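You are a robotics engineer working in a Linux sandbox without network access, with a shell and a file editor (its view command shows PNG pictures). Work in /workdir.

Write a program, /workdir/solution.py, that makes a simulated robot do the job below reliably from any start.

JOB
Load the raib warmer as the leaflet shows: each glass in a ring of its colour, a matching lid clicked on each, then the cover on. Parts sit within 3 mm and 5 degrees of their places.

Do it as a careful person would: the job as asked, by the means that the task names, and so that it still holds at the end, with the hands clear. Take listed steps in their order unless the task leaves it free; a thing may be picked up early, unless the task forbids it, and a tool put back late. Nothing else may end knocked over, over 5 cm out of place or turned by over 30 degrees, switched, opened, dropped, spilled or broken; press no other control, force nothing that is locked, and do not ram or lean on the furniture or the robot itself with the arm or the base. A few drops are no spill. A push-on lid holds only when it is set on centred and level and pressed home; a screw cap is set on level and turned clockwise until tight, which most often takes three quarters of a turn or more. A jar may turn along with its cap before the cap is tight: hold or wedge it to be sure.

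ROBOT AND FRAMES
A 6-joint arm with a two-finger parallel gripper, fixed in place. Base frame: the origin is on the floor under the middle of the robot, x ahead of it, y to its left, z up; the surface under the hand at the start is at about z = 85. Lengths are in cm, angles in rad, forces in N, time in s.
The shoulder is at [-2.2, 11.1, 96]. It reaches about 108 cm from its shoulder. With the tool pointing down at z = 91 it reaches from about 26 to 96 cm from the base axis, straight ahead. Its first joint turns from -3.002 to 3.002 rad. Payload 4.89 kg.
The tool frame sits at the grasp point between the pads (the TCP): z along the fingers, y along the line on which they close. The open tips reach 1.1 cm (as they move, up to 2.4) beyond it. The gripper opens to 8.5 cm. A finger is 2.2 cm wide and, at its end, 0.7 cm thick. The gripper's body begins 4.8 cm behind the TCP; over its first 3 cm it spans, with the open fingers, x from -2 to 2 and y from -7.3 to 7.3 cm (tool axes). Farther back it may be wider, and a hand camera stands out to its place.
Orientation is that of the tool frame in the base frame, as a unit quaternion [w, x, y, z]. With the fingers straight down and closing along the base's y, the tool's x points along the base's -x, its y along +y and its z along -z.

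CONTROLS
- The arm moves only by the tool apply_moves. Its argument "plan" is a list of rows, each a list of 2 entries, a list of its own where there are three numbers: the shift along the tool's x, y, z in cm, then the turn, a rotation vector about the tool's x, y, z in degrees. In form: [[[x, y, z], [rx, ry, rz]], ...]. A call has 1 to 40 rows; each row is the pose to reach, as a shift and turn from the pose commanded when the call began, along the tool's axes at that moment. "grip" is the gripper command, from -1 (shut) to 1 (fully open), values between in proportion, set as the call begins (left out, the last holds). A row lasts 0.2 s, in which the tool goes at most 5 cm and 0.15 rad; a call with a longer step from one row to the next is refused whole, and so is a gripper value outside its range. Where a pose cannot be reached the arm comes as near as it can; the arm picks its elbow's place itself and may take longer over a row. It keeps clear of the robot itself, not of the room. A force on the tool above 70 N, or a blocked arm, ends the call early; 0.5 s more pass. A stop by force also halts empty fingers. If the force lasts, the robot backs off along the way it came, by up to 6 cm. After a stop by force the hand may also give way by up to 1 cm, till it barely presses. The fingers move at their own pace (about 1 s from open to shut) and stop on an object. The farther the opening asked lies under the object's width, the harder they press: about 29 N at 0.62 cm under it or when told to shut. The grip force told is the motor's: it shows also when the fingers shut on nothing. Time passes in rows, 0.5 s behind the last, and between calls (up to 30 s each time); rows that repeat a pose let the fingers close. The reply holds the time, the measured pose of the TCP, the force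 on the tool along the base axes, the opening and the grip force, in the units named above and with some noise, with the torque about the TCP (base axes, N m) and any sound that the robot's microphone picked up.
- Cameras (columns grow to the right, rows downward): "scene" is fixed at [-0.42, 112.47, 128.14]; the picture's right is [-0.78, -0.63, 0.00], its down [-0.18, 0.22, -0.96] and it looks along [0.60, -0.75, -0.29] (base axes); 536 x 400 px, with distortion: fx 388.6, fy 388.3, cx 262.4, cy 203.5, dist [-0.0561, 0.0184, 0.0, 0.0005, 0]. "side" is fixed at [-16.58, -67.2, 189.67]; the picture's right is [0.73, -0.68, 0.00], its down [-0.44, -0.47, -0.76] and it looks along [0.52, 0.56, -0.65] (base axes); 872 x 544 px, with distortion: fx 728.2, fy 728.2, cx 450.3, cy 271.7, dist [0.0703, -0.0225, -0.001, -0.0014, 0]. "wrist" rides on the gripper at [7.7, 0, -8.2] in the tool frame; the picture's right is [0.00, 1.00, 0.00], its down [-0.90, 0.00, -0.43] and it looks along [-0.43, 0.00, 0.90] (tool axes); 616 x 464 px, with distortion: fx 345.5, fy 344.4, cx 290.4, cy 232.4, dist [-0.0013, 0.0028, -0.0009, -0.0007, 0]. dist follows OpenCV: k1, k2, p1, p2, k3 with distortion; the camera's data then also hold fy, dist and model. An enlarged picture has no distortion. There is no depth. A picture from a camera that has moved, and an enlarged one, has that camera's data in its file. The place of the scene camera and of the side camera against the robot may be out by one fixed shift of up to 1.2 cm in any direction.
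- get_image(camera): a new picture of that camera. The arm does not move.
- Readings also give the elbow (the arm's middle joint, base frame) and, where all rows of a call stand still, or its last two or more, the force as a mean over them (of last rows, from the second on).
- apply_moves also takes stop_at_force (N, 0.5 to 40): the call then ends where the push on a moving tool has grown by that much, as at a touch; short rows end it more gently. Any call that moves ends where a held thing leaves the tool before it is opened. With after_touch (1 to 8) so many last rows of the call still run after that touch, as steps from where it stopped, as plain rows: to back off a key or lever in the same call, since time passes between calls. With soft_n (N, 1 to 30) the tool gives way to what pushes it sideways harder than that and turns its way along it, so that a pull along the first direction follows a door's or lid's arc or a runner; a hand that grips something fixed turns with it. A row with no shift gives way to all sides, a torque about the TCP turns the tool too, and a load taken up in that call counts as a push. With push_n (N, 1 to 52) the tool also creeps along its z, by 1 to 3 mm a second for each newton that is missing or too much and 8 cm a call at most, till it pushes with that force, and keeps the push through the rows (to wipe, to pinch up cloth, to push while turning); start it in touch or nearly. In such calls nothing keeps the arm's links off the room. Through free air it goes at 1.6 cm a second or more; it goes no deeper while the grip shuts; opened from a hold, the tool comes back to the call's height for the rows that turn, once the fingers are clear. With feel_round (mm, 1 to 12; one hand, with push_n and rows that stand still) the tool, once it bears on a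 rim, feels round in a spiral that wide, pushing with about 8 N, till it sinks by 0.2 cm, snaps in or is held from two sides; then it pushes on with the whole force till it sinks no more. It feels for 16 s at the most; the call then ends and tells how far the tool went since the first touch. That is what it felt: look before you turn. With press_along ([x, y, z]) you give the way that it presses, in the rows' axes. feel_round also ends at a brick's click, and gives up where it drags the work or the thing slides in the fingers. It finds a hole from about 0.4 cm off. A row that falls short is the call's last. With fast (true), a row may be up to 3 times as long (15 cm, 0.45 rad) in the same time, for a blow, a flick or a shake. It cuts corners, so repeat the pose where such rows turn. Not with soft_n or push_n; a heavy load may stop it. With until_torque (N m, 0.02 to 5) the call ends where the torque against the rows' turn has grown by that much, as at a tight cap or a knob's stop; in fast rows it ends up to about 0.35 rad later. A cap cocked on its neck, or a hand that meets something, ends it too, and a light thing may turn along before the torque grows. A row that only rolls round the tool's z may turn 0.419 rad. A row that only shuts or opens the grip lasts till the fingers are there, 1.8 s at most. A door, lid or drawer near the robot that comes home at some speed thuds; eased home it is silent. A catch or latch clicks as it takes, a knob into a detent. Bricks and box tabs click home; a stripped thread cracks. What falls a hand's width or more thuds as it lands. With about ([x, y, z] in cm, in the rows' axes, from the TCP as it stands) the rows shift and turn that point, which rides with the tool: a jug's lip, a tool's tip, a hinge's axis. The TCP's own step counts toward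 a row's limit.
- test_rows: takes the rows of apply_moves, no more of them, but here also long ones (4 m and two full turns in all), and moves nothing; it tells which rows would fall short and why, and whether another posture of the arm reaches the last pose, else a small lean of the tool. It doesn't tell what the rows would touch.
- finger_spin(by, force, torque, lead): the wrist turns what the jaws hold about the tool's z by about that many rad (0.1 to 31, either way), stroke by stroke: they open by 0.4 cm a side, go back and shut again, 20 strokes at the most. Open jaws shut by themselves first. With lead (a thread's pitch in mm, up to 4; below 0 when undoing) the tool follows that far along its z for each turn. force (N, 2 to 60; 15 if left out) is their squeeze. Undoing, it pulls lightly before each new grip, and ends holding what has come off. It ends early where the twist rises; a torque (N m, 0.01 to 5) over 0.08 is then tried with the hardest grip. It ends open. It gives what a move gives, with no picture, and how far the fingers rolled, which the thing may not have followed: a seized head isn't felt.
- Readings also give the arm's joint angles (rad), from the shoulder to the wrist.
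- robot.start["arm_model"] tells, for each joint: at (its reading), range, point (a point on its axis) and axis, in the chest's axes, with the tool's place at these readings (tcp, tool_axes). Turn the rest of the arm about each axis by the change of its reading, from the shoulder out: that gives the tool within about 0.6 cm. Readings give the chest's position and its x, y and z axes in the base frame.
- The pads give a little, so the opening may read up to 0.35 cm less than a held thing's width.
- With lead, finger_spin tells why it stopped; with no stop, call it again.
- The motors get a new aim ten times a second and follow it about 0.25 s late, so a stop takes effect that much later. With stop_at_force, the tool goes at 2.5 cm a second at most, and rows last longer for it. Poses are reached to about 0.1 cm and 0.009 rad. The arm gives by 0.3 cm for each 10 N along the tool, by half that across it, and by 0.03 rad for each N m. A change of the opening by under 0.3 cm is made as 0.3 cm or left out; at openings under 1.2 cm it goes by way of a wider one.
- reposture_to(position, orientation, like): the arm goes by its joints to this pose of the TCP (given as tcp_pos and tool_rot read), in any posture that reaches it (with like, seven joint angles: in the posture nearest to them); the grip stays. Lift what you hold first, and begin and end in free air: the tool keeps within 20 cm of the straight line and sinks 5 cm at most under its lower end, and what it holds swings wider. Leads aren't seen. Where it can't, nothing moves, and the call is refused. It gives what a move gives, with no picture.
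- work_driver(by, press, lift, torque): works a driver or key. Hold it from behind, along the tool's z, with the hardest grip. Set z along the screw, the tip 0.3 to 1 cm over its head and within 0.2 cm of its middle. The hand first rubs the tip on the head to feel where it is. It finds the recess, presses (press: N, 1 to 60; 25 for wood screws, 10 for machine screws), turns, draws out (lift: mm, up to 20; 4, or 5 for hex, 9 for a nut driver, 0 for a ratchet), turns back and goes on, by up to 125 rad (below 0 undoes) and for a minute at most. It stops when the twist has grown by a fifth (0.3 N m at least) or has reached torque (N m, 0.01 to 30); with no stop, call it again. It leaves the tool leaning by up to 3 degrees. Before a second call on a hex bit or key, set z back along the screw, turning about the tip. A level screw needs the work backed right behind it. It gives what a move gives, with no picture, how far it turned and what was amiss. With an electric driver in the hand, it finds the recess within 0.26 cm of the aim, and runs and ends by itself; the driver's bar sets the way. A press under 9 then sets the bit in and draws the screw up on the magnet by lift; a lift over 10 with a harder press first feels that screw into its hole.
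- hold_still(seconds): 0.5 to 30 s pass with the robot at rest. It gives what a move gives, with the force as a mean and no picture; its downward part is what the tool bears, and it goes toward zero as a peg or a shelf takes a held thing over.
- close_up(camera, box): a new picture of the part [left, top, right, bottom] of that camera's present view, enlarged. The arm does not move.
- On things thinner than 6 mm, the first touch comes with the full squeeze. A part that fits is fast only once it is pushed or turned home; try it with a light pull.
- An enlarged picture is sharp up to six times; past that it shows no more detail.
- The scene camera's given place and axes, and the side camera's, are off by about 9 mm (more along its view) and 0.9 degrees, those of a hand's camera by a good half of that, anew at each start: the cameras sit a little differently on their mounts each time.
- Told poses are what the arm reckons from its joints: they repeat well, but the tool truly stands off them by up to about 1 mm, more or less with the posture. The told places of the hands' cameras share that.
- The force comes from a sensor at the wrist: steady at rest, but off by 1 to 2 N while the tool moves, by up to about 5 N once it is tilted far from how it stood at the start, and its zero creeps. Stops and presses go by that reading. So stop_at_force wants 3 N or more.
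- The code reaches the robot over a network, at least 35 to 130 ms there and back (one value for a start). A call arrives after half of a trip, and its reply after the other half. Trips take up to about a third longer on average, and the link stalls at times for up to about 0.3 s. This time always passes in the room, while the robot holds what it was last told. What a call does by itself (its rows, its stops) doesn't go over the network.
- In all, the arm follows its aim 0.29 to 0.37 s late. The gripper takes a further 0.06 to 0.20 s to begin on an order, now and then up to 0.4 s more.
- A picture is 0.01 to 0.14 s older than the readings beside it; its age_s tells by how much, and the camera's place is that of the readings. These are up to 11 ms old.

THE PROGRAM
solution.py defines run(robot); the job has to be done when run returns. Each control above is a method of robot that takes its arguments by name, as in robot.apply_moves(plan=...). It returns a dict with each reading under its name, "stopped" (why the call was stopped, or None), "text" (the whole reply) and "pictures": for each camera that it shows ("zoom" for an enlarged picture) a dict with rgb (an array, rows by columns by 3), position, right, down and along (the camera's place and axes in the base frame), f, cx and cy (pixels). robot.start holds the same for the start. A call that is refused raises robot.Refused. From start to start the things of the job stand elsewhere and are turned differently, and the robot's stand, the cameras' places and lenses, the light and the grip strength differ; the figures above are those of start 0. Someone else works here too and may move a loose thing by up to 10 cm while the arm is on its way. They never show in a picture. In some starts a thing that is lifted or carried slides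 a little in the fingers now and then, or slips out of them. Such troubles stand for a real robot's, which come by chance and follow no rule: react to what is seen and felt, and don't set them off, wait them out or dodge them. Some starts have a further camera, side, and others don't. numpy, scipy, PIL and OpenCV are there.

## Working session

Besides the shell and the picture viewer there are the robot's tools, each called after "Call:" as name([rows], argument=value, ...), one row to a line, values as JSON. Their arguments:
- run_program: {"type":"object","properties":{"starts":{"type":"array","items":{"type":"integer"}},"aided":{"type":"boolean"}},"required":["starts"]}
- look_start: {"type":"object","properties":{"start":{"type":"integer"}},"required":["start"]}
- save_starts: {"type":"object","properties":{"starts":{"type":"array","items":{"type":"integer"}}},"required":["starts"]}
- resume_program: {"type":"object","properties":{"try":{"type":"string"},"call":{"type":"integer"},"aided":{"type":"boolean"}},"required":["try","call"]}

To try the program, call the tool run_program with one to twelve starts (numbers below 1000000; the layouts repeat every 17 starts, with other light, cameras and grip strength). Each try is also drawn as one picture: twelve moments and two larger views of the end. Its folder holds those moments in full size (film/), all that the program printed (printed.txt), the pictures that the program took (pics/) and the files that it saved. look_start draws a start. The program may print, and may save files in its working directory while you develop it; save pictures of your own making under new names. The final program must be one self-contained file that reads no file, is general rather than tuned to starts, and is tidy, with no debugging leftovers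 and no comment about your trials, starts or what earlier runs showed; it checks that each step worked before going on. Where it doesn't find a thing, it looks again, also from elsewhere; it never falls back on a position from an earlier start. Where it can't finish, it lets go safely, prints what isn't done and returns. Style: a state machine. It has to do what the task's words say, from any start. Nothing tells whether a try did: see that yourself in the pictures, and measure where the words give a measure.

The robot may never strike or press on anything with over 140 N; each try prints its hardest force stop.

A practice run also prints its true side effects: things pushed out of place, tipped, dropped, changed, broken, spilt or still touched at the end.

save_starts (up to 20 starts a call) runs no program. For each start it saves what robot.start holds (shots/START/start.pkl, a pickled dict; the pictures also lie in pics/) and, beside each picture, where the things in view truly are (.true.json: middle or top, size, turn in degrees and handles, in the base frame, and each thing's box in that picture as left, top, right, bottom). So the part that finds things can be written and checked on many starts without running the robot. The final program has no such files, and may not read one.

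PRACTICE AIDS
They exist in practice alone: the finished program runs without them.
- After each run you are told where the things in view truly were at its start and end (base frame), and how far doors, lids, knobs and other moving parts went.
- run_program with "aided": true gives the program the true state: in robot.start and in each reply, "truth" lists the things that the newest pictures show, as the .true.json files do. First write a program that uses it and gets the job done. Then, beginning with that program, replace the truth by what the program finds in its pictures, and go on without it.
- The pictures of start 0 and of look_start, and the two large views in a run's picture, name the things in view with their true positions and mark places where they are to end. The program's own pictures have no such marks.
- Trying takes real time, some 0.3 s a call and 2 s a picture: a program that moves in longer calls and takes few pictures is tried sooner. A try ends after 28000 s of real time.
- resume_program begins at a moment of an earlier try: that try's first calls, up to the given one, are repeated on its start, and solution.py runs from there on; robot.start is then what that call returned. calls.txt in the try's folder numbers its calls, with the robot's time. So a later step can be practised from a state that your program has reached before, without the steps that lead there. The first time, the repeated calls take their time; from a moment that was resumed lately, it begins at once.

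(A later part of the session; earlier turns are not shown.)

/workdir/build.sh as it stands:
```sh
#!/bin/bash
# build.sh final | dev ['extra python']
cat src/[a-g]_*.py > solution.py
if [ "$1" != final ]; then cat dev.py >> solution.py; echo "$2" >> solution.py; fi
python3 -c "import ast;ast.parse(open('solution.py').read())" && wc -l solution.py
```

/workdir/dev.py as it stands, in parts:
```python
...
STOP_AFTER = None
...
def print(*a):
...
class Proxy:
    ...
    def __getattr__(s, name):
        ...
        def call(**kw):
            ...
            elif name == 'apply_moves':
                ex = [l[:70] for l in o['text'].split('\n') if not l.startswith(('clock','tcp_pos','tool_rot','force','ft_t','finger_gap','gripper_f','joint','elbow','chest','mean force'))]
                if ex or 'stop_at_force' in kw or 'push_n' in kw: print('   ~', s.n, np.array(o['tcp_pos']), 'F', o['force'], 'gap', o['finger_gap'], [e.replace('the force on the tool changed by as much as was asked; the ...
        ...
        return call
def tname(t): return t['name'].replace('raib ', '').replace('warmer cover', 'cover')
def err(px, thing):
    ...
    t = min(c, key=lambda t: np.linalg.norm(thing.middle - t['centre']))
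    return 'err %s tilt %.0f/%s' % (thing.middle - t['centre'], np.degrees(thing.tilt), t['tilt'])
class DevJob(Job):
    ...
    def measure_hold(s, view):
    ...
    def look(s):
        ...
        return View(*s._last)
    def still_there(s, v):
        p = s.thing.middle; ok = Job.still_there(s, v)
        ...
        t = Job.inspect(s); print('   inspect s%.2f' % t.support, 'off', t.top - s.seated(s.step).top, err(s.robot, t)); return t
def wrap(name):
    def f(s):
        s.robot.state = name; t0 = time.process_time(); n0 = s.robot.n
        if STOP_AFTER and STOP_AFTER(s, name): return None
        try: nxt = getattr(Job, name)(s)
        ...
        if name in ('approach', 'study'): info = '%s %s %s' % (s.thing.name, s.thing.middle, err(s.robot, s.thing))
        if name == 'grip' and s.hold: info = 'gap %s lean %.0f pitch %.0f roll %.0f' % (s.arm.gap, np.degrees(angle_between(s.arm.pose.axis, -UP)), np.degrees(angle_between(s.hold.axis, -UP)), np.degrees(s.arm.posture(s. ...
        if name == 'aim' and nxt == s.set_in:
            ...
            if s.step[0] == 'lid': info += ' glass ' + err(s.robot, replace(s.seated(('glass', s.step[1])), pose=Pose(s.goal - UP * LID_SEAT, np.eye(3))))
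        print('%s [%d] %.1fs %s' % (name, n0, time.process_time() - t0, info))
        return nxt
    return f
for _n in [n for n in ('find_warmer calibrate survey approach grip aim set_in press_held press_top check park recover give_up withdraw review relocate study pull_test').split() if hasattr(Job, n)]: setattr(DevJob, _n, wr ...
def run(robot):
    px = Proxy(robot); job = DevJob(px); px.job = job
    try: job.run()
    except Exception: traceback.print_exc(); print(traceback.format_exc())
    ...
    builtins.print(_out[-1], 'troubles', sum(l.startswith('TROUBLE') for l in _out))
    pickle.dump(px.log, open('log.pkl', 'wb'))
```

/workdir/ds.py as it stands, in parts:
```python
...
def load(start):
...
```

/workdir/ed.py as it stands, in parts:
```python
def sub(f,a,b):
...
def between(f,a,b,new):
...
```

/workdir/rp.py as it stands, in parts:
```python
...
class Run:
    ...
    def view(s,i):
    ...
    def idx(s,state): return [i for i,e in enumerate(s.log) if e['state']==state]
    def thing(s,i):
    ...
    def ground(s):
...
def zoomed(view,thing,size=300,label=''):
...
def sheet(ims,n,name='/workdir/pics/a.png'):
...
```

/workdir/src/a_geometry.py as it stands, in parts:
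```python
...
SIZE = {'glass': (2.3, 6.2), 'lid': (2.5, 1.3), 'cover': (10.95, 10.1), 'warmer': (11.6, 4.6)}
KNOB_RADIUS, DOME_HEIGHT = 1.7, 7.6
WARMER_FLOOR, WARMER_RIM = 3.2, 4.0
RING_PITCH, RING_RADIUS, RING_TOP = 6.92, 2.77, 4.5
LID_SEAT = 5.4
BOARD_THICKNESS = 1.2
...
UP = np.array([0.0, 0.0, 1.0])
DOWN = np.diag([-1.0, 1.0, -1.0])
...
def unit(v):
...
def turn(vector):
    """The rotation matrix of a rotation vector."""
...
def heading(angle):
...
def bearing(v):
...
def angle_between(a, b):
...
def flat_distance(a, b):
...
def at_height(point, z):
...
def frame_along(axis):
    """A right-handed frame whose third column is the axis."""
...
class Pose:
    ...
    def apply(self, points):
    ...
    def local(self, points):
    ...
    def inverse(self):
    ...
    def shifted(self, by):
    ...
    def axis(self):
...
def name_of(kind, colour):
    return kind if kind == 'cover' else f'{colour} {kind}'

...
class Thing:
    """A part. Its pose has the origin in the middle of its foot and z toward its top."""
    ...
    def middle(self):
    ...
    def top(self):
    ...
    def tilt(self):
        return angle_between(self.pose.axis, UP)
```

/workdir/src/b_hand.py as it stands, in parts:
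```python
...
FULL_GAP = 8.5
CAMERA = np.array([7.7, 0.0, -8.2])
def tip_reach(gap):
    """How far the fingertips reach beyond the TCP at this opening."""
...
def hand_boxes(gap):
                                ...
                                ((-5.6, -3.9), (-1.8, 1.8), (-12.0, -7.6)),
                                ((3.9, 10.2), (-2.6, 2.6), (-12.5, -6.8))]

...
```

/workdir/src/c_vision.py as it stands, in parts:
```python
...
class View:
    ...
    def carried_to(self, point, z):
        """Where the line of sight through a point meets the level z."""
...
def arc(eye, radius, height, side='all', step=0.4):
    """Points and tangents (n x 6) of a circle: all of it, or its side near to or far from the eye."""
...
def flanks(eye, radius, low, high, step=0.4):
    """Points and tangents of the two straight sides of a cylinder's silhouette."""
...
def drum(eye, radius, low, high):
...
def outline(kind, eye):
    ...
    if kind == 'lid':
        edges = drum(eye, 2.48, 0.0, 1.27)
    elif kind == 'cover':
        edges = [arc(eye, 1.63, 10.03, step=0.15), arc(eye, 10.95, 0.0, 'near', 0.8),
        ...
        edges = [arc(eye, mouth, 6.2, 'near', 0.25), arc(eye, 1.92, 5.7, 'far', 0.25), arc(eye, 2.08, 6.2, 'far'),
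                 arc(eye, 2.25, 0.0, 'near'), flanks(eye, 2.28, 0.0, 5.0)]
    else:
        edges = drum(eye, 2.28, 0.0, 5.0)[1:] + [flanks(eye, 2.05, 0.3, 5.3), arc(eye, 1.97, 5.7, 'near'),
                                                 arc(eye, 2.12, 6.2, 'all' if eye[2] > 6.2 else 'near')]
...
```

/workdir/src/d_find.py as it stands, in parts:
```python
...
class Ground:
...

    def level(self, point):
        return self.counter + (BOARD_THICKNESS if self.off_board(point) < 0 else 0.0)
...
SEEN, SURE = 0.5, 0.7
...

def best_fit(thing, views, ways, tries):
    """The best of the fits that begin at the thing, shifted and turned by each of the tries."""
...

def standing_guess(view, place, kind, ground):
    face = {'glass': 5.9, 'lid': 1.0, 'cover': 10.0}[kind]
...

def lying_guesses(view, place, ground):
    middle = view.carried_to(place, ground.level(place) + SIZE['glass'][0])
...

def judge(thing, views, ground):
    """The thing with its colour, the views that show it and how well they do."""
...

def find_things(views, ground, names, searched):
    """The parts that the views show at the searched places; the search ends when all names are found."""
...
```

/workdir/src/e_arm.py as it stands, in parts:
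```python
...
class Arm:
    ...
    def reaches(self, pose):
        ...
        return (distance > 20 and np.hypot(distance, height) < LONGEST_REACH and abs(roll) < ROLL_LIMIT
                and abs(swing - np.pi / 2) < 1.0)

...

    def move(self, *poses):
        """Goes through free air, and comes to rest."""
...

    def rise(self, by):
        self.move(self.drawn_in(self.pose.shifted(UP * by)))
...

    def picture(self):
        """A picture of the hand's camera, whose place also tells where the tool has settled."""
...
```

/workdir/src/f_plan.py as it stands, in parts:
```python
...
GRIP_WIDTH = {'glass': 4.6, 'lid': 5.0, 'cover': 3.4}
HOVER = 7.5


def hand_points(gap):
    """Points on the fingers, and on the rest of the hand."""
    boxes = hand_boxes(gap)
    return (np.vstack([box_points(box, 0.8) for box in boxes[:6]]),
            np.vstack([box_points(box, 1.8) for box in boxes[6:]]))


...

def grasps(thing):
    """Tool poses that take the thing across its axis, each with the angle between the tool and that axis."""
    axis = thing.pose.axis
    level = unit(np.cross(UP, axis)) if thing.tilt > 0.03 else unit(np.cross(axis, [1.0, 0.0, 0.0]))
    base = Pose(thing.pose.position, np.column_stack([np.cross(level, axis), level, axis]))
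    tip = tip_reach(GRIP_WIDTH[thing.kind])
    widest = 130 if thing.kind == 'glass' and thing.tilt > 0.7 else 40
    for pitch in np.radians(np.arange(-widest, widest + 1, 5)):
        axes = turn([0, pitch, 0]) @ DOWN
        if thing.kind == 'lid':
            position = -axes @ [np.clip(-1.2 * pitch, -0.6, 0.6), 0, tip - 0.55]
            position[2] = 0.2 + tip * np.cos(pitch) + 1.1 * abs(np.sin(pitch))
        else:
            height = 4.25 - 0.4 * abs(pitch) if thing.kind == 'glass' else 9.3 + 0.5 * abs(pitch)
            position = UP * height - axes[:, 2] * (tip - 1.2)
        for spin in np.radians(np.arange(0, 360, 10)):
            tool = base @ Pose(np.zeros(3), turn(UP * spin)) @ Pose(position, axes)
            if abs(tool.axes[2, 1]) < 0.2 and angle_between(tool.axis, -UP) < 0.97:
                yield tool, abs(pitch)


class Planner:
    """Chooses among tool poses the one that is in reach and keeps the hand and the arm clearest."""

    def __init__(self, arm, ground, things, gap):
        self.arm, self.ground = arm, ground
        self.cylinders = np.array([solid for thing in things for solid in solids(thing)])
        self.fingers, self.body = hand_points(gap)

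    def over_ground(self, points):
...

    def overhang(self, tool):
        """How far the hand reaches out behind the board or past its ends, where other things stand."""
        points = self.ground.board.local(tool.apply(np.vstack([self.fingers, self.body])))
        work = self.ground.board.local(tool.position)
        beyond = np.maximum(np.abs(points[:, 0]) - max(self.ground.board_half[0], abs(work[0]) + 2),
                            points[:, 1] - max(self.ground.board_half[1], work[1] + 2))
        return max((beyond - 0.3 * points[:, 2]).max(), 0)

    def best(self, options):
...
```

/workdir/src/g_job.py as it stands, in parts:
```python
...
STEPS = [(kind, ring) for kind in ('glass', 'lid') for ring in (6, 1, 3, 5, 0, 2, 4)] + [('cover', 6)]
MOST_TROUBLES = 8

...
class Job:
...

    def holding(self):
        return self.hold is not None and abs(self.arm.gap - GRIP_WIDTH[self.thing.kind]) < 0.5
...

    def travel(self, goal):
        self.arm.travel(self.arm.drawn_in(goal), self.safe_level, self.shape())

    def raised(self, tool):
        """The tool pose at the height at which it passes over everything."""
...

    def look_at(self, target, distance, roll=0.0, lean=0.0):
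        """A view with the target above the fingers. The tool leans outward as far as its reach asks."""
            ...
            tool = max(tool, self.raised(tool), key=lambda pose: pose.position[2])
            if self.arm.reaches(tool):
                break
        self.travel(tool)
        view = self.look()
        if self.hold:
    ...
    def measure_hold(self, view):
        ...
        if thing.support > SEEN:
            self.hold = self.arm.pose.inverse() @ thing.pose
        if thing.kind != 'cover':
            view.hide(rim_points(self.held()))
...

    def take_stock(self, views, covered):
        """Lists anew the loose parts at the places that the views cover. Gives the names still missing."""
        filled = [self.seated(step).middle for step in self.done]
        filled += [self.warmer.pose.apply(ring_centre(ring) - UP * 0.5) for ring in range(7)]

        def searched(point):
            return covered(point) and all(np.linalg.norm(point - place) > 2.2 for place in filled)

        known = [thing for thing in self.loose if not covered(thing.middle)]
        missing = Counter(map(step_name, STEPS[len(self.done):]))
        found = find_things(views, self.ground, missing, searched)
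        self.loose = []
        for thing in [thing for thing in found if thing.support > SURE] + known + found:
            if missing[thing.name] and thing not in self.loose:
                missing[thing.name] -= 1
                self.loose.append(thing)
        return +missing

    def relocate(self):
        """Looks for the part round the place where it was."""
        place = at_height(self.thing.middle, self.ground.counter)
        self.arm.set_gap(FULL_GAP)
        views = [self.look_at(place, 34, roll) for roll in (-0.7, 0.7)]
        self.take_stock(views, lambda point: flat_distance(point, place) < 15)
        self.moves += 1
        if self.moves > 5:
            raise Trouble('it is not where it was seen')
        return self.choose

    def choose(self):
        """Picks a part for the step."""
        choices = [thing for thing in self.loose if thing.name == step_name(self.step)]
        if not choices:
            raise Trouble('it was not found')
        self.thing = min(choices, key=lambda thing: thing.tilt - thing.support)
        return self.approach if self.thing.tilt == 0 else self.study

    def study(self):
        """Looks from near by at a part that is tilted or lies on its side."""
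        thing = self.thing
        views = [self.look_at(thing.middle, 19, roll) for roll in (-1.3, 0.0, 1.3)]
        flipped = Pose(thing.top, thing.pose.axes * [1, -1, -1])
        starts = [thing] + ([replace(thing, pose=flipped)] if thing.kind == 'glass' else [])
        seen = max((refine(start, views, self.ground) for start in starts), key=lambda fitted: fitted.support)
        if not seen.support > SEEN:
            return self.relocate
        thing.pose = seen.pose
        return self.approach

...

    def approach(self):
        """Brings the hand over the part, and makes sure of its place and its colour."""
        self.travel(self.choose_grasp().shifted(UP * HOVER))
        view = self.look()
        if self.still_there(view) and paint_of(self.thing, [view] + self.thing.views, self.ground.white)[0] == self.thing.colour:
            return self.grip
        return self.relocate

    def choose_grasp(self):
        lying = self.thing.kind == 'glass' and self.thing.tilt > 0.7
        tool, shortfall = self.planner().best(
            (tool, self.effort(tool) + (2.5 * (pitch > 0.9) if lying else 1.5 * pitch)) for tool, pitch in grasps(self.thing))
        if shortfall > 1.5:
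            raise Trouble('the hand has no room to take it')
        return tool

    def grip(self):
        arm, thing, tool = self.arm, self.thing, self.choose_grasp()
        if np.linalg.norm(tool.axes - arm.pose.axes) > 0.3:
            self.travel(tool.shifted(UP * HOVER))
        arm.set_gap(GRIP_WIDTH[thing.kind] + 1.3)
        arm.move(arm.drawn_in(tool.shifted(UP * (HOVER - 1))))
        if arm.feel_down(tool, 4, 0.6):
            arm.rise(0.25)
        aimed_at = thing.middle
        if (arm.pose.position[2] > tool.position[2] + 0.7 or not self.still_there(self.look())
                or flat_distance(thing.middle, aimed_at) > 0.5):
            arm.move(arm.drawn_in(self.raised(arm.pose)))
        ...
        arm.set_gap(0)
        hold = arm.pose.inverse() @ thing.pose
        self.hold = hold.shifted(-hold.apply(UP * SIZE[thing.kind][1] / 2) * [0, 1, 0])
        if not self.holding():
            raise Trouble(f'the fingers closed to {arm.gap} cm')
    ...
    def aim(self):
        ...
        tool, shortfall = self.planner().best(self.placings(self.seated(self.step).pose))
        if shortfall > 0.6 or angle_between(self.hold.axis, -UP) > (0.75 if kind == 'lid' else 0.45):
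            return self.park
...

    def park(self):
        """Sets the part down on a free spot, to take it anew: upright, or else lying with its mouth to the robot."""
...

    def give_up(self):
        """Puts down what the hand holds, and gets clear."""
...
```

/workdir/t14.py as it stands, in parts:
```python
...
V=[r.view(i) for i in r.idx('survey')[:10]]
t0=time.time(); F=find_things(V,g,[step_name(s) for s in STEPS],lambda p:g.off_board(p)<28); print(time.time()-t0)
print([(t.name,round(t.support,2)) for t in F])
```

```bash
cd /workdir && cat > t12.py <<'E'
from rp import *
r=Run('012'); A=r.idx('aim'); ims=[]
i=A[2]; v=r.view(i); e=r.log[i]; t=r.thing(i); t.pose=v.tool@Pose(*e['hold']); ims.append(zoomed(v,t,450))
x,y,z=v.tool.axes.T; W=freedoms([x*.15,y*.03,z*.3],[y*.08])
f=fit(t,[v],W,(0.3, 0.2, 0.15, 0.1, 0.07, 0.05, 0.05)); ims.append(zoomed(v,f,450)); print((f.middle-t.middle)@v.tool.axes)
f=best_fit(t,[v],W,freedoms([x * 0.5, z * 0.6], [y * 0.2])); ims.append(zoomed(v,f,450)); print((f.middle-t.middle)@v.tool.axes)
sheet(ims,3)
for i in A[:7]:
    v=r.view(i); e=r.log[i]; t=r.thing(i); t.pose=v.tool@Pose(*e['hold']);x,y,z=v.tool.axes.T; W=freedoms([x*.15,y*.03,z*.3],[y*.08])
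    print('%.2f'%edge_support(v,'glass',t.pose),*['%s %.2f'%((f.middle-t.middle)@v.tool.axes,edge_support(v,'glass',f.pose)) for f in [fit(t,[v],W,R) for R in ((.3,.2,.15,.1,.07,.05,.05),(.1,.07,.05,.05),(.05,.05,.05))]])
E
python3 t12.py
```

```text
[-0.09  0.03 -0.  ]
[-0.48  0.04  0.25]
0.72 [-0.13  0.04  0.04] 0.88 [-0.12  0.04  0.04] 0.86 [-0.11  0.03  0.03] 0.89
0.61 [-0.15  0.03  0.03] 0.87 [-0.14  0.03  0.04] 0.91 [-0.11  0.01  0.06] 0.87
0.66 [-0.09  0.03 -0.  ] 0.75 [-0.07  0.02 -0.01] 0.77 [-0.01 -0.    0.  ] 0.75
0.75 [-0.03  0.03  0.04] 0.80 [-0.02  0.04  0.03] 0.82 [-0.02  0.03  0.02] 0.80
0.81 [-0.03  0.03  0.01] 0.91 [-0.02  0.03  0.  ] 0.91 [-0.    0.03 -0.  ] 0.88
0.70 [-0.09  0.04  0.04] 0.85 [-0.09  0.04  0.04] 0.85 [-0.07  0.04  0.03] 0.86
0.74 [-0.06  0.04  0.04] 0.89 [-0.05  0.04  0.04] 0.89 [-0.04  0.04  0.03] 0.88
```

View /workdir/pics/a.png

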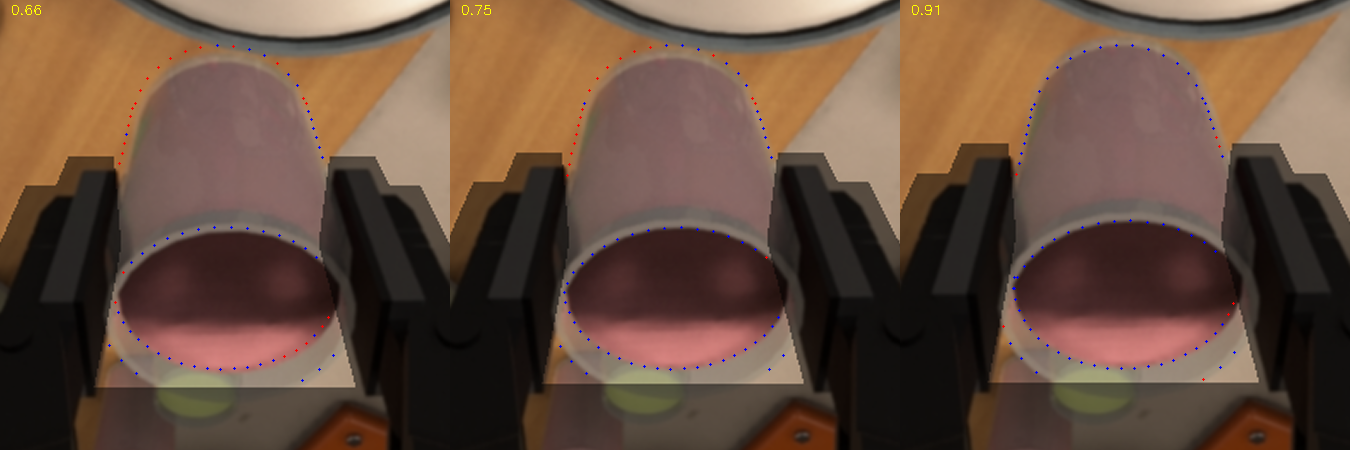

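```bash
cd /workdir
python3 - <<'E'
from ed import *
# vision
sub('c','''                 arc(eye, 2.25, 0.0, 'near'), flanks(eye, 2.28, 0.0, 5.0)]
''','''                 arc(eye, 2.25, 0.0, 'near'), flanks(eye, 2.28, 0.0, 5.0)]
        edges += [arc(eye, 2.08, 0.2, 'near'), flanks(eye, 2.1, 0.2, 5.0)] if eye[2] < 18 else []
''')
sub('c','''        edges = drum(eye, 2.48, 0.0, 1.27)
''','''        edges = drum(eye, 2.48, 0.0, 1.27) + ([arc(eye, HOLLOW_RADIUS, 0.0)] if eye[2] < 0 else [])
    elif kind == 'hollow':
        edges = [arc(eye, HOLLOW_RADIUS, 0.0 if eye[2] < 0 else 1.27)]
''')
sub('a',"LID_SEAT = 5.4","LID_SEAT, HOLLOW_RADIUS = 5.4, 2.07")
sub('a','''        return angle_between(self.pose.axis, UP)
''','''        return angle_between(self.pose.axis, UP)

    def turned_over(self):
        return replace(self, pose=Pose(self.top, self.pose.axes * [1, -1, -1]))
''')
between('d',"def best_fit","def standing_guess",'''def mean_support(views, kind, pose):
    supports = np.array([edge_support(view, kind, pose) for view in views])
    return float(np.nanmean(supports)) if np.isfinite(supports).any() else 0.0


def best_fit(thing, views, ways, tries):
    """The fit that begins at the thing, or a clearly better one that begins shifted and turned by one of the tries."""
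    fits = []
    for motion in [np.zeros(6), *tries, *-tries]:
        spin = turn(motion[3:])
        start = Pose(thing.middle + motion[:3] + spin @ (thing.pose.position - thing.middle), spin @ thing.pose.axes)
        fitted = fit(replace(thing, pose=start), views, ways, (0.3, 0.2, 0.15, 0.1, 0.07, 0.05, 0.05))
        fits.append(replace(fitted, support=mean_support(views, thing.kind, fitted.pose)))
        if fits[-1].support > 0.85:
            break
    return max(fits, key=lambda fitted: fitted.support + 0.05 * (fitted is fits[0]))


def right_way_round(thing, views):
    """The thing; a lid is turned over if the views show its hollow on the other side."""
    votes = [(edge_support(view, 'hollow', thing.pose) - 0.55) * np.sign(thing.pose.local(view.camera.position)[2])
             for view in views if thing.kind == 'lid']
    return thing.turned_over() if np.nansum(votes) > 0 else thing


def refine(thing, views, ground):
    """The part's pose from these views; a part that stands flat on the ground is put exactly so."""
    if thing.kind == 'lid':
        tries = freedoms([UP * 0.4], SIDEWAYS * 0.3)
    elif thing.kind == 'glass' and thing.tilt > 1.0:
        tries = freedoms([thing.pose.axis * 0.5, UP * 0.4], [UP * 0.15])
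    else:
        tries = freedoms(SIDEWAYS * 0.25)
    thing = best_fit(thing, views, ways_of(thing), tries)
    flat = replace(thing, pose=Pose(at_height(thing.middle, ground.level(thing.middle)), np.eye(3)))
    if abs(thing.pose.axis[2]) > 0.95 and abs(thing.middle[2] - flat.middle[2]) < 0.5:
        flat = flat.turned_over() if thing.pose.axis[2] < 0 else flat
        flat = best_fit(flat, views, freedoms(SIDEWAYS), freedoms(SIDEWAYS * 0.2))
        if flat.support > thing.support - 0.12:
            return flat
    return thing


def refine_both_ways(thing, views, ground):
    """As refine, for a part of which it is not known where its top is."""
    fits = [refine(start, views, ground) for start in (thing, thing.turned_over())]
    return right_way_round(max(fits, key=lambda fitted: fitted.support), views)


''')
between('d',"def standing_guess","def lying_guesses",'''def standing_guesses(view, place, kind, ground, perches):
    """A part at a blob's place: on the ground, or on each of the perches that the line of sight meets."""
    face = {'glass': 5.9, 'lid': 1.0, 'cover': 10.0}[kind]
    levels = {ground.level(view.carried_to(place, ground.counter + face + 0.6))}
    levels |= {round(top[2], 1) for top, radius in perches
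               if flat_distance(view.carried_to(place, top[2] + face), top) < radius}
    return [Thing(kind, Pose(view.carried_to(place, level + face) - UP * face, np.eye(3))) for level in sorted(levels)]


''')
between('d',"def lying_guesses","def judge",'''def lying_guesses(standing):
    """The part on its side in each direction, about where the guess had it stand."""
    radius, height = SIZE[standing.kind]
    return [Thing(standing.kind, Pose(standing.top - height / 2 * heading(angle), frame_along(heading(angle))))
            for angle in np.arange(8) * np.pi / 4]


''')
E
sed -n '/^def standing_guesses/,$p' src/d_find.py | head -5
```

```text
def standing_guesses(view, place, kind, ground, perches):
    """A part at a blob's place: on the ground, or on each of the perches that the line of sight meets."""
    face = {'glass': 5.9, 'lid': 1.0, 'cover': 10.0}[kind]
    levels = {ground.level(view.carried_to(place, ground.counter + face + 0.6))}
    levels |= {round(top[2], 1) for top, radius in perches
```

```bash
cd /workdir && python3 - <<'E'
from ed import *
between('d',"def standing_guesses","def judge",'''def middles(view, place, height, ground, perches):
    """Where a point seen at the place may be, this high over the ground or over a perch (its top and its radius)."""
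    level = ground.level(view.carried_to(place, ground.counter + height + 0.6))
    perched = [(view.carried_to(place, top[2] + height), top, radius) for top, radius in perches]
    return [view.carried_to(place, level + height)] + [point for point, top, radius in perched
                                                       if flat_distance(point, top) < radius]


def standing_guesses(kind, view, place, ground, perches):
    face = {'glass': 5.9, 'lid': 1.0, 'cover': 10.0}[kind]
    return [Thing(kind, Pose(point - UP * face, np.eye(3))) for point in middles(view, place, face, ground, perches)]


def lying_guesses(view, place, ground, perches):
    radius, height = SIZE['glass']
    return [Thing('glass', Pose(point - height / 2 * heading(angle), frame_along(heading(angle))))
            for point in middles(view, place, radius, ground, perches) for angle in np.arange(8) * np.pi / 4]


''')
between('d',"def find_things",None,'''def find_things(views, ground, names, searched, perches=(), possible=lambda thing: True):
    """The possible parts that the views show at the searched places; the search ends when all names are found."""
    found = []
    spots = [(score, place, colour, view) for view in views for score, place, colour in blobs(view, ground)]
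    for _, place, colour, view in sorted(spots, key=lambda spot: -spot[0]):
        sure = [thing for thing in found if thing.support > SURE]
        missing = Counter(names) - Counter(thing.name for thing in sure)
        if not searched(place) or any(flat_distance(view.carried_to(place, point[2]), point) < 2.4 for thing in sure
                                      for point in (thing.top, thing.middle, thing.pose.position)):
            continue
        paints = [paint for paint, misfit in paint_misfits(colour, ground.white).items() if misfit < 0.16]
        kinds = sorted({kind for kind, colour in paints if name_of(kind, colour) in missing})
        guesses = [guess for kind in kinds for guess in standing_guesses(kind, view, place, ground, perches)]
        new = try_guesses(filter(possible, guesses), view, views, ground)
        if paints and any('glass' in name for name in missing) and not any(thing.support > SURE for thing in new):
            new += try_guesses(filter(possible, lying_guesses(view, place, ground, perches)), view, views, ground)
        found = distinct(found + [thing for thing in new
                                  if thing.support > SEEN and searched(thing.middle) and possible(thing)])
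    return found
''')
sub('d','''    def level(self, point):''','''    def behind(self, points):
        """How far points reach into the room behind the board, where tall things stand."""
        points = self.board.local(points)
        return (points[..., 1] - self.board_half[1] - np.interp(points[..., 2], [20, 32], [0, 11])).max()

    def level(self, point):''')
# arm
between('e',"    def move(self","    def rise",'''    def move(self, *poses, warily=False):
        """Goes through free air and comes to rest; warily, it stops at a light touch."""
        if not self.follow([*poses, poses[-1]], **({'stop_at_force': 7} if warily else {})):
            raise Trouble(f"the arm was stopped ({self.reply['stopped']})")

''')
between('e',"    def travel(self","    def picture",'''    def way_to(self, goal):
        """Poses along the straight line to the goal, on which the wrist's joints turn evenly."""
        first, last = self.posture(self.pose), self.posture(goal)
        count = int(max(np.linalg.norm(goal.position - self.pose.position) / 3.5, np.abs(last - first)[3:].sum() / 0.11))
        for share in np.linspace(0, 1, count + 2):
            position = self.pose.position + share * (goal.position - self.pose.position)
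            posture = first + share * (last - first)
            posture[0] = self.posture(Pose(position, self.pose_of(posture).axes))[0]
            yield Pose(position, self.pose_of(posture).axes)

''')
sub('e',"abs(swing - np.pi / 2) < 1.0","abs(swing - np.pi / 2) < 1.15")
# planner
between('f',"def grasps","class Planner",'''def grasps(thing):
    """Tool poses that take the thing across its axis, the fingers closing on a level line."""
    thing = thing.turned_over() if thing.pose.axis[2] < -0.7 else thing
    axis = thing.pose.axis
    level = unit(np.cross(UP, axis)) if thing.tilt > 0.03 else unit(np.cross(axis, [1.0, 0.0, 0.0]))
    base = Pose(thing.pose.position, np.column_stack([np.cross(level, axis), level, axis]))
    tip = tip_reach(GRIP_WIDTH[thing.kind])
    for pitch in np.radians(np.arange(-150, 151, 5)):
        axes = turn([0, pitch, 0]) @ DOWN
        if thing.kind == 'lid' and thing.tilt < 0.8:
            position = -axes @ [np.clip(-1.2 * pitch, -0.6, 0.6), 0, tip - 0.55]
            position[2] = 0.2 + tip * np.cos(pitch) + 1.1 * abs(np.sin(pitch))
        else:
            height = {'glass': 4.25 - 0.4 * abs(pitch), 'lid': 0.65, 'cover': 9.3 + 0.5 * abs(pitch)}[thing.kind]
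            position = UP * height - axes[:, 2] * (tip - 1.2)
        for spin in np.radians(np.arange(0, 360, 10)):
            tool = base @ Pose(np.zeros(3), turn(UP * spin)) @ Pose(position, axes)
            if abs(tool.axes[2, 1]) < 0.2 and angle_between(tool.axis, -UP) < MOST_LEAN:
                yield tool


def resting(kind, spot, tilt):
    """The pose of a part that touches the level of the spot, over it, tipped about the y axis."""
    radius, height = SIZE[kind]
    axes = turn([0.0, tilt, 0.0])
    return Pose(spot + UP * (radius * abs(np.sin(tilt)) + height / 2 * abs(np.cos(tilt))) - axes[:, 2] * height / 2, axes)


''')
sub('f',"HOVER = 7.5\n",'''HOVER = 7.5
MOST_LEAN = 1.16
# The greatest angles between the tool and a part's axis at which the part can go straight into its
# place, and at which it can be set down to end upright.
FITTING_PITCH = {'glass': 0.45, 'lid': 0.75, 'cover': 0.45}
RIGHTING_PITCH = {'glass': 0.9, 'lid': 2.02, 'cover': 0.7}
# The tilts at which a part may be let go, the best first. From 65 degrees a lid tips onto its foot.
PARKING_TILTS = {'glass': (0, 90), 'lid': (0, 40, 55, 60, 65, 180), 'cover': (0,)}
''')
between('f',"    def overhang","    def best",'''    def overhang(self, tool):
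        """How much farther than the work the hand reaches behind the board or past its ends, where other things stand."""
        points = tool.apply(np.vstack([self.fingers, self.body]))
        local, work = self.ground.board.local(points), self.ground.board.local(tool.position)
        past_ends = np.abs(local[:, 0]) - max(self.ground.board_half[0], abs(work[0]) + 2) - 0.3 * local[:, 2]
        return max(self.ground.behind(points) - max(self.ground.behind(tool.position) + 2, 0), past_ends.max(), 0)

''')
# job
between('g',"    def travel(self, goal)","    def raised",'''    def behind(self, tool):
        return max(self.ground.behind(tool.apply(self.shape())), 0.0) if self.ground else 0.0

    def travel(self, goal):
        """Goes up, across and down to the goal. It keeps out of the room behind the board while it can."""
        arm, goal = self.arm, self.arm.drawn_in(goal)
        way = [arm.drawn_in(max(pose, self.raised(pose), key=lambda p: p.position[2])) for pose in arm.way_to(goal)]
        if max(map(self.behind, way)) < 1 or (flat_distance(goal.position, arm.pose.position) < 3
                                              and np.linalg.norm(goal.axes - arm.pose.axes) < 0.5):
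            return arm.move(*way, goal)
        across = [pose.shifted(-self.behind(pose) * self.ground.board.axes[:, 1]) for pose in way]
        arm.move(way[0], *across)
        arm.move(way[-1], goal, warily=self.behind(goal) > 1)

''')
sub('g',"            if self.arm.reaches(tool):\n                break","            if self.arm.reaches(tool) and not self.behind(tool):\n                break")
between('g',"    def take_stock","    def relocate",'''    def take_stock(self, views, covered):
        """Lists anew the loose parts at the places that the views cover. Gives the names still missing."""
        loaded = np.array([solid for thing in [self.warmer, *map(self.seated, self.done)] for solid in solids(thing)])
        heights = [WARMER_FLOOR, RING_TOP] + [WARMER_FLOOR + SIZE['glass'][1] + 0.2] * bool(self.done)
        perches = [(self.warmer.pose.apply(UP * height), SIZE['warmer'][0]) for height in heights]
        perches += [(cover.pose.apply(UP * DOME_HEIGHT), SIZE['cover'][0]) for cover in self.loose if cover.kind == 'cover']
        known = [thing for thing in self.loose if not covered(thing.middle)]
        missing = Counter(map(step_name, STEPS[len(self.done):]))
        found = find_things(views, self.ground, missing, covered, perches,
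                            lambda thing: gap_to(thing.middle[None], loaded) > -0.3)
        self.loose = []
        for thing in [thing for thing in found if thing.support > SURE] + known + found:
            if missing[thing.name] and all(np.linalg.norm(thing.middle - other.middle) > 2 for other in self.loose):
                missing[thing.name] -= 1
                self.loose.append(thing)
        return +missing

''')
between('g',"    def relocate","    def still_there",'''    def relocate(self):
        """Looks for the part round the place where it was last."""
        self.moves += 1
        if self.moves > MOST_MOVES:
            raise Trouble('it is not where it was seen')
        place = at_height(self.thing.middle, self.ground.counter)
        self.arm.set_gap(FULL_GAP)
        views = [self.look_at(place, 38, roll) for roll in (-1.0, 0.0, 1.0)]
        missing = self.take_stock(views, lambda point: flat_distance(point, place) < 20)
        return self.survey if self.thing.name in missing else self.choose

    def choose(self):
        """Picks a part for the step."""
        choices = [thing for thing in self.loose if thing.name == step_name(self.step)]
        if not choices:
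            raise Trouble('it was not found')
        self.thing = min(choices, key=lambda thing: thing.tilt - thing.support)
        on_edge = self.thing.kind == 'lid' and abs(self.ground.off_board(self.thing.middle)) < SIZE['lid'][0]
        return self.study if self.thing.tilt > 0 or on_edge else self.approach

    def study(self):
        """Looks from near by at a part that may be tilted, turned over or on its side."""
        views = [self.look_at(self.thing.middle, 19, roll) for roll in (-1.3, 0.0, 1.3)]
        seen = refine_both_ways(self.thing, views, self.ground)
        if not seen.support > SEEN:
            return self.relocate
        self.thing.pose = seen.pose
        return self.approach

''')
between('g',"    def approach","    def grip",'''    def approach(self):
        """Brings the hand over the part, and makes sure of its place, its colour and which side is up."""
        thing = self.thing
        self.travel(self.choose_grasp().shifted(UP * HOVER))
        view = self.look()
        if not self.still_there(view) or paint_of(thing, [view] + thing.views, self.ground.white)[0] != thing.colour:
            return self.relocate
        if thing.tilt == 0 and right_way_round(thing, [view]) is not thing:
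            thing.pose = thing.turned_over().pose
            return self.study
        return self.grip

    def choose_grasp(self):
        """The grasp that has room and leaves the least to do."""
        kind, axis = self.thing.kind, self.thing.pose.axis

        def cost(tool):
            pitch = angle_between(tool.axis, -axis)
            further = 1.0 * (pitch > FITTING_PITCH[kind]) + 2.5 * (pitch > RIGHTING_PITCH[kind])
            return self.effort(tool) + 1.5 * min(pitch, FITTING_PITCH[kind]) + further

        tool, shortfall = self.planner().best((tool, cost(tool)) for tool in grasps(self.thing))
        if shortfall > 1.5:
            raise Trouble('the hand has no room to take it')
        return tool

''')
sub('g',"MOST_TROUBLES = 8","MOST_TROUBLES, MOST_MOVES = 8, 8")
sub('g','''        hold = arm.pose.inverse() @ thing.pose
        self.hold = hold.shifted(-hold.apply(UP * SIZE[thing.kind][1] / 2) * [0, 1, 0])
''','''        self.set_hold(thing)
''')
sub('g',"    def holding(self):",'''    def set_hold(self, thing):
        """Notes how the part sits between the pads, which centre it and keep its axis along them."""
        axis = unit(thing.pose.axis @ self.arm.pose.axes * [1, 0, 1])
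        middle = self.arm.pose.local(thing.middle) * [1, 0, 1]
        self.hold = Pose(middle - axis * SIZE[thing.kind][1] / 2, turn([0, np.arctan2(axis[0], axis[2]), 0]))

    def holding(self):''')
sub('g',"            self.hold = self.arm.pose.inverse() @ thing.pose\n","            self.set_hold(thing)\n")
sub('g',"angle_between(self.hold.axis, -UP) > (0.75 if kind == 'lid' else 0.45)","angle_between(self.hold.axis, -UP) > FITTING_PITCH[kind] + 0.05")
between('g',"    def park","    def give_up",'''    def parking(self):
        """The tool pose that sets the held part down on a free spot, as nearly upright as the hand can turn it."""
        planner, kind = self.planner(), self.thing.kind
        for tilt in np.radians(PARKING_TILTS[kind]):
            for spot in self.free_spots():
                tool, shortfall = planner.best(
                    (tool, cost + 0.3 * (tool @ self.hold).axis @ unit(spot - self.arm.shoulder))
                    for side in {tilt, -tilt} for tool, cost in self.placings(resting(kind, spot, side))
                    if angle_between(tool.axis, -UP) < MOST_LEAN)
                if shortfall < 0.3:
                    return tool
        raise Trouble('there is no room to set it down')

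    def park(self):
        """Sets the part down, to take it anew in a better way."""
        self.moves += 1
        if self.moves > MOST_MOVES:
            raise Trouble('it cannot be taken so that it fits its place')
        self.travel(self.parking().shifted(UP * HOVER))
        self.measure_hold(self.look())
        tool = self.parking()
        self.travel(tool.shifted(UP * 4)) if np.linalg.norm(tool.axes - self.arm.pose.axes) > 0.3 else None
        self.arm.move(tool.shifted(UP * 4))
        if not self.arm.feel_down(tool.shifted(-UP * 1.0), 4, 1.8) or not self.holding():
            raise Trouble('it was not set down')
        self.thing = replace(self.held(), views=[])
        self.let_go()
        if self.thing.tilt > 0.2:
            return self.relocate
        self.thing.pose = Pose(at_height(self.thing.middle, self.ground.counter), np.eye(3))
        self.loose.append(self.thing)
        return self.approach

    def recover(self):
        """Gets clear, and looks anew."""
        dropped = self.hold and not self.holding()
        if dropped:
            self.thing, self.hold = self.held(), None
        if not self.hold:
            self.arm.set_gap(max(self.arm.gap, 6.0))
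        if self.raised(self.arm.pose).position[2] > self.arm.pose.position[2]:
            self.arm.follow([self.arm.drawn_in(self.raised(self.arm.pose))])
        if self.hold:
            return self.aim if self.troubles % 2 else self.park
        self.arm.set_gap(FULL_GAP)
        return self.relocate if dropped else self.survey if self.ground else self.find_warmer

''')
sub('dev.py',"'mean force'","'mean force','stops so far'")
E
sed -i 's/find_things(V,g,\[step_name(s) for s in STEPS\],lambda p:g.off_board(p)<28)/find_things(V,g,[step_name(s) for s in STEPS],lambda p:g.off_board(p)<28)/' t14.py; python3 t14.py; cat > t12.py <<'E'
from rp import *
r=Run('012'); A=r.idx('aim'); g=r.ground()
for i in A[:7]:
    v=r.view(i); e=r.log[i]; t=r.thing(i); t.pose=v.tool@Pose(*e['hold']);x,y,z=v.tool.axes.T; W=freedoms([x*.15,y*.03,z*.3],[y*.08])
    f=best_fit(t,[v],W,freedoms([x * 0.5, z * 0.6], [y * 0.2])); print((f.middle-t.middle)@v.tool.axes,'%.2f %.1f'%(f.support,np.degrees(f.tilt)))
I=r.idx('study')[:3]; t=refine_both_ways(r.thing(I[0]),[r.view(i) for i in I],g); print(t.middle,t.tilt,t.support)
E
python3 t12.py
```

```text
6.891631126403809
[('green lid', 0.97), ('pink lid', 0.91), ('pink lid', 0.9), ('pink lid', 0.85), ('green glass', 0.82), ('pink glass', 0.8), ('white lid', 0.79), ('white glass', 0.78), ('pink glass', 0.78), ('green lid', 0.78), ('pink glass', 0.78), ('green glass', 0.74), ('green glass', 0.74), ('cover', 0.72), ('green lid', 0.65)]
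[-0.11  0.03  0.03] 0.80 0.3
[-0.14  0.03  0.02] 0.81 0.6
[-0.11  0.03 -0.  ] 0.82 0.3
[0.   0.03 0.01] 0.76 0.1
[-0.04  0.04  0.02] 0.79 0.6
[-0.08  0.03  0.03] 0.85 0.8
[-0.05  0.04  0.03] 0.89 0.7
[69.36 51.58 85.92] 2.9031689484487733 0.8612989378796451
```

```bash
cd /workdir && cat > t12.py <<'E'
from rp import *
r=Run('012'); g=r.ground()
I=r.idx('study')[:3]; V=[r.view(i) for i in I]; t=r.thing(I[0]); print(t.middle,t.tilt,g.off_board(t.middle),g.board.position,g.board_half,[x for x in r.log[I[0]]['truth'] if x['name']=='white lid'])
fl=Thing('lid',Pose(np.array([69.3,51.5,g.counter]),np.eye(3))).turned_over()
for v in V:
    f=fit(fl,[v],freedoms(SIDEWAYS)); print(f.middle,edge_support(v,'lid',f.pose),v.camera.position)
f=fit(fl,V,freedoms(SIDEWAYS)); print(f.middle,mean_support(V,'lid',f.pose))
f=fit(fl,V,ways_of(fl)); print(f.middle,f.tilt,mean_support(V,'lid',f.pose))
t=refine_both_ways(t,V,g); sheet([zoomed(v,x,300) for x in (t,f) for v in V],6)
E
python3 t12.py
```

```text
[69.42 51.62 85.79] 0.09048496348031264 2.9062232545553854 [69.27  1.59 85.07] [47.12 12.12] [{'name': 'white lid', 'centre': [69.3, 51.5, 85.6], 'size': [5.0, 5.0, 1.3], 'yaw': -5.0, 'tilt': 180, 'foot_top_z': [85.0, 86.3]}]
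[69.34 51.62 85.72] 0.8295454545454546 [ 65.36  54.03 107.08]
[69.34 51.57 85.72] 0.8522727272727273 [ 66.05  48.34 107.28]
[69.39 51.55 85.72] 0.875 [ 71.71  47.43 107.12]
[69.36 51.58 85.72] 0.7348484848484849
[69.37 51.59 85.77] 2.999448538388553 0.8058589436772524
```

View /workdir/pics/a.png

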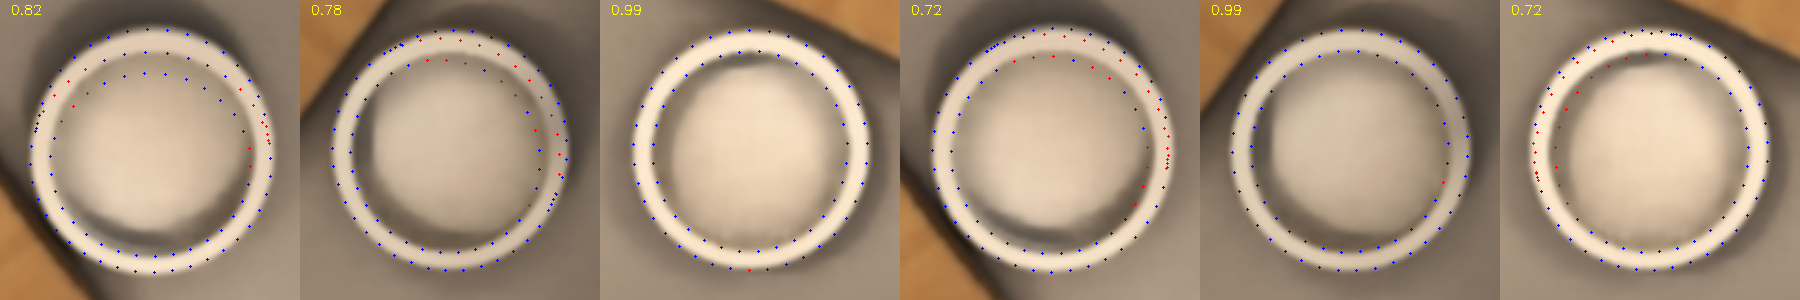

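```bash
cd /workdir && python3 - <<'E'
from ed import *
between('g',"    def look_at","        self.travel(tool)\n        view = self.look()",'''    def look_at(self, target, distance, roll=0.0, lean=0.0, slant=0.23):
        """A view of the target, whose line of sight makes the slant with the tool.

        The roll and the lean are counted from the way away from the robot. The tool leans
        farther if its reach or the things behind the board ask for it.
        """
        outward = bearing(target - self.arm.shoulder)
        for more in np.arange(0, 0.9, 0.1):
            axes = turn(-(lean + more) * heading(outward + np.pi / 2)) @ turn(UP * (outward + roll)) @ DOWN
            sight = axes @ [-np.sin(slant), 0.0, np.cos(slant)]
            tool = Pose(target - axes @ CAMERA - distance * sight, axes)
            tool = tool.shifted(sight / sight[2] * max(self.raised(tool).position[2] - tool.position[2], 0))
            if self.arm.reaches(tool) and not self.behind(tool):
                break
''')
sub('g',"views = [self.look_at(self.thing.middle, 19, roll) for roll in (-1.3, 0.0, 1.3)]","views = [self.look_at(self.thing.middle, 22, roll, slant=0.58) for roll in (-2.3, -1.0, 1.5)]")
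sub('d',"thing.support - 0.12","thing.support - 0.15")
sub('b',"((3.9, 10.2), (-2.6, 2.6), (-12.5, -6.8))]","((3.9, 9.6), (-2.4, 2.4), (-12.5, -7.2))]")
sub('dev.py',"        if STOP_AFTER and","        snap(s, name)\n        if STOP_AFTER and")
sub('dev.py',"def wrap(name):",'''RESUME = None
_snaps = []
def pk(t): return t and (t.kind, t.pose.position, t.pose.axes, t.colour, t.support)
def unpk(a): return a and Thing(a[0], Pose(a[1], a[2]), a[3], [], a[4])
def snap(s, name):
    _snaps.append(dict(n=s.robot.n, state=name, done=list(s.done), loose=[pk(t) for t in s.loose], thing=pk(s.thing), ti=s.loose.index(s.thing) if s.thing in s.loose else None,
        hold=s.hold and (s.hold.position, s.hold.axes), goal=s.goal, warmer=pk(s.warmer), mount=s.mount, surveys=s.surveys))
def restore(px, where, n):
    S = pickle.load(open('/workdir/runs/%s/snaps.pkl' % where, 'rb')); px.start = S['start']; job = DevJob(px); px.job = job
    d = [d for d in S['snaps'] if d['n'] == n][-1]; px.n = n
    job.done, job.goal, job.mount, job.surveys, job.warmer = d['done'], d['goal'], d['mount'], d['surveys'], unpk(d['warmer'])
    job.loose = [unpk(t) for t in d['loose']]; job.thing = unpk(d['thing']) if d['ti'] is None else job.loose[d['ti']]; job.hold = d['hold'] and Pose(*d['hold'])
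    job.ground = Ground(job.warmer, None); job.ground.__dict__.update(S['ground']); job.ground.board = Pose(*job.ground.board)
    job.arm.take(px.hold_still(seconds=0.5)); first = getattr(job, d['state'])
    def once():
        del job.find_warmer; return first
    job.find_warmer = once
    return job
def wrap(name):''')
sub('dev.py',"    px = Proxy(robot); job = DevJob(px); px.job = job\n","    px = Proxy(robot); job = restore(px, *RESUME) if RESUME else DevJob(px); px.job = job\n")
sub('dev.py',"    pickle.dump(px.log, open('log.pkl', 'wb'))","""    pickle.dump(px.log, open('log.pkl', 'wb'))
    start = {k: v for k, v in px.start.items() if k not in ('pictures', 'truth')}; start['pictures'] = {'wrist': {k: v for k, v in px.start['pictures']['wrist'].items() if k != 'rgb'}}
    g = job.ground and dict(job.ground.__dict__, board=(job.ground.board.position, job.ground.board.axes))
    pickle.dump(dict(start=start, snaps=_snaps, ground=g), open('snaps.pkl', 'wb'))""")
sub('dev.py',"'find_warmer calibrate survey approach","'find_warmer calibrate survey choose approach")
sub('dev.py',"        print('%s [%d] %.1fs %s'","        if name != 'choose': print('%s [%d] %.1fs %s'")
sub('dev.py',"tilt %.0f/%s' % (thing.middle","tilt %.0f/%s' % (thing.middle")
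sub('dev.py',"if name == 'grip' and s.hold: info","if name == 'park': info = 'tilt %.0f lean %.0f' % (np.degrees(s.thing.tilt), np.degrees(angle_between(s.arm.pose.axis, -UP)))\n        if name == 'grip' and s.hold: info")
sub('dev.py',"def tname(t): return t['name'].replace('raib ', '').replace('warmer cover', 'cover')","def tname(t): return t['name'].replace('raib ', '').replace('warmer cover', 'cover')")
sub('a',"return kind if kind == 'cover' else f'{colour} {kind}'","return f'{colour} {kind}' if kind in ('glass', 'lid') else kind")
E
cat > show.sh <<'E'
#!/bin/bash
# show.sh RUN [all] : the noteworthy lines of a run's dev log
for d in runs/$1*; do echo "== $d"
if [ "$2" = all ]; then grep -v '^      ' $d/dev.txt | cut -c1-175; else
grep -v '^      ' $d/dev.txt | grep -E "^(TROUBLE|END|Not|Trace|relocate|study|park|survey|press_top|calibrate|find_w|review|Could|[A-Za-z]*Error)|False|went since|left the|lean [1-9][0-9]|limit" | cut -c1-150; fi; done
E
chmod +x show.sh; ./build.sh dev
```

```text
1529 solution.py
```

Call:
run_program(starts=[100], aided=true)

```text
start 100: the program ran to its end; ended at 810 s after 419 calls; force stops 0; side effects: none; picture: runs/013_start100/film.png
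truly, at the start (base frame, cm): raib warmer middle [69.2, 1.5, 88.5], turned -90.0 degrees; white raib glass middle [78.3, -43.8, 89.3], turned -109.0 degrees; pink raib glass middle [72.2, -18.1, 89.3], turned 163.0 degrees; green raib glass middle [80.1, -25.6, 89.3], turned 81.0 degrees; pink raib glass middle [62.2, -35.6, 89.3], turned -169.0 degrees; green raib glass middle [69.2, -32.0, 89.3], turned -90.0 degrees; pink raib glass middle [80.4, -33.2, 89.3], turned -123.0 degrees; green raib glass middle [63.6, -42.5, 89.3], turned 3.0 degrees; warmer cover middle [69.2, 27.0, 91.2], turned -90.0 degrees; white lid middle [66.6, 54.9, 85.6], turned 86.0 degrees; pink lid middle [76.3, 46.0, 86.8], turned -164.0 degrees; green lid middle [64.0, 42.7, 86.8], turned -67.0 degrees; pink lid middle [60.3, -26.7, 86.8], turned 132.0 degrees; green lid middle [61.0, -16.0, 86.8], turned -90.0 degrees; pink lid middle [71.0, -42.1, 86.8], turned -91.0 degrees; green lid middle [49.6, -27.0, 85.6], turned -96.0 degrees
truly, at the end (base frame, cm): raib warmer middle [69.3, 1.5, 88.5], turned -90.0 degrees; white raib glass middle [69.2, 1.5, 92.5], turned -109.0 degrees; pink raib glass middle [69.3, -5.4, 92.5], turned 169.0 degrees; green raib glass middle [75.3, -1.9, 92.5], turned 90.0 degrees; pink raib glass middle [63.4, 5.0, 92.5], turned -169.0 degrees; green raib glass middle [69.4, 8.5, 92.5], turned -81.0 degrees; pink raib glass middle [75.3, 4.9, 92.5], turned -121.0 degrees; green raib glass middle [63.4, -1.9, 92.5], turned 29.0 degrees; warmer cover middle [69.4, 1.6, 94.4], turned -135.0 degrees; white lid middle [69.2, 1.5, 95.5], turned 86.0 degrees; pink lid middle [75.3, 4.9, 95.5], turned -167.0 degrees; green lid middle [63.4, -1.9, 95.5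], turned -57.0 degrees; pink lid middle [63.4, 5.0, 95.5], turned 76.0 degrees; green lid middle [75.3, -1.9, 95.5], turned 150.0 degrees; pink lid middle [69.3, -5.4, 95.5], turned -90.0 degrees; green lid middle [69.4, 8.5, 95.5], turned -107.0 degrees
END done 15 calls 419 clock 809.8 troubles 1
```

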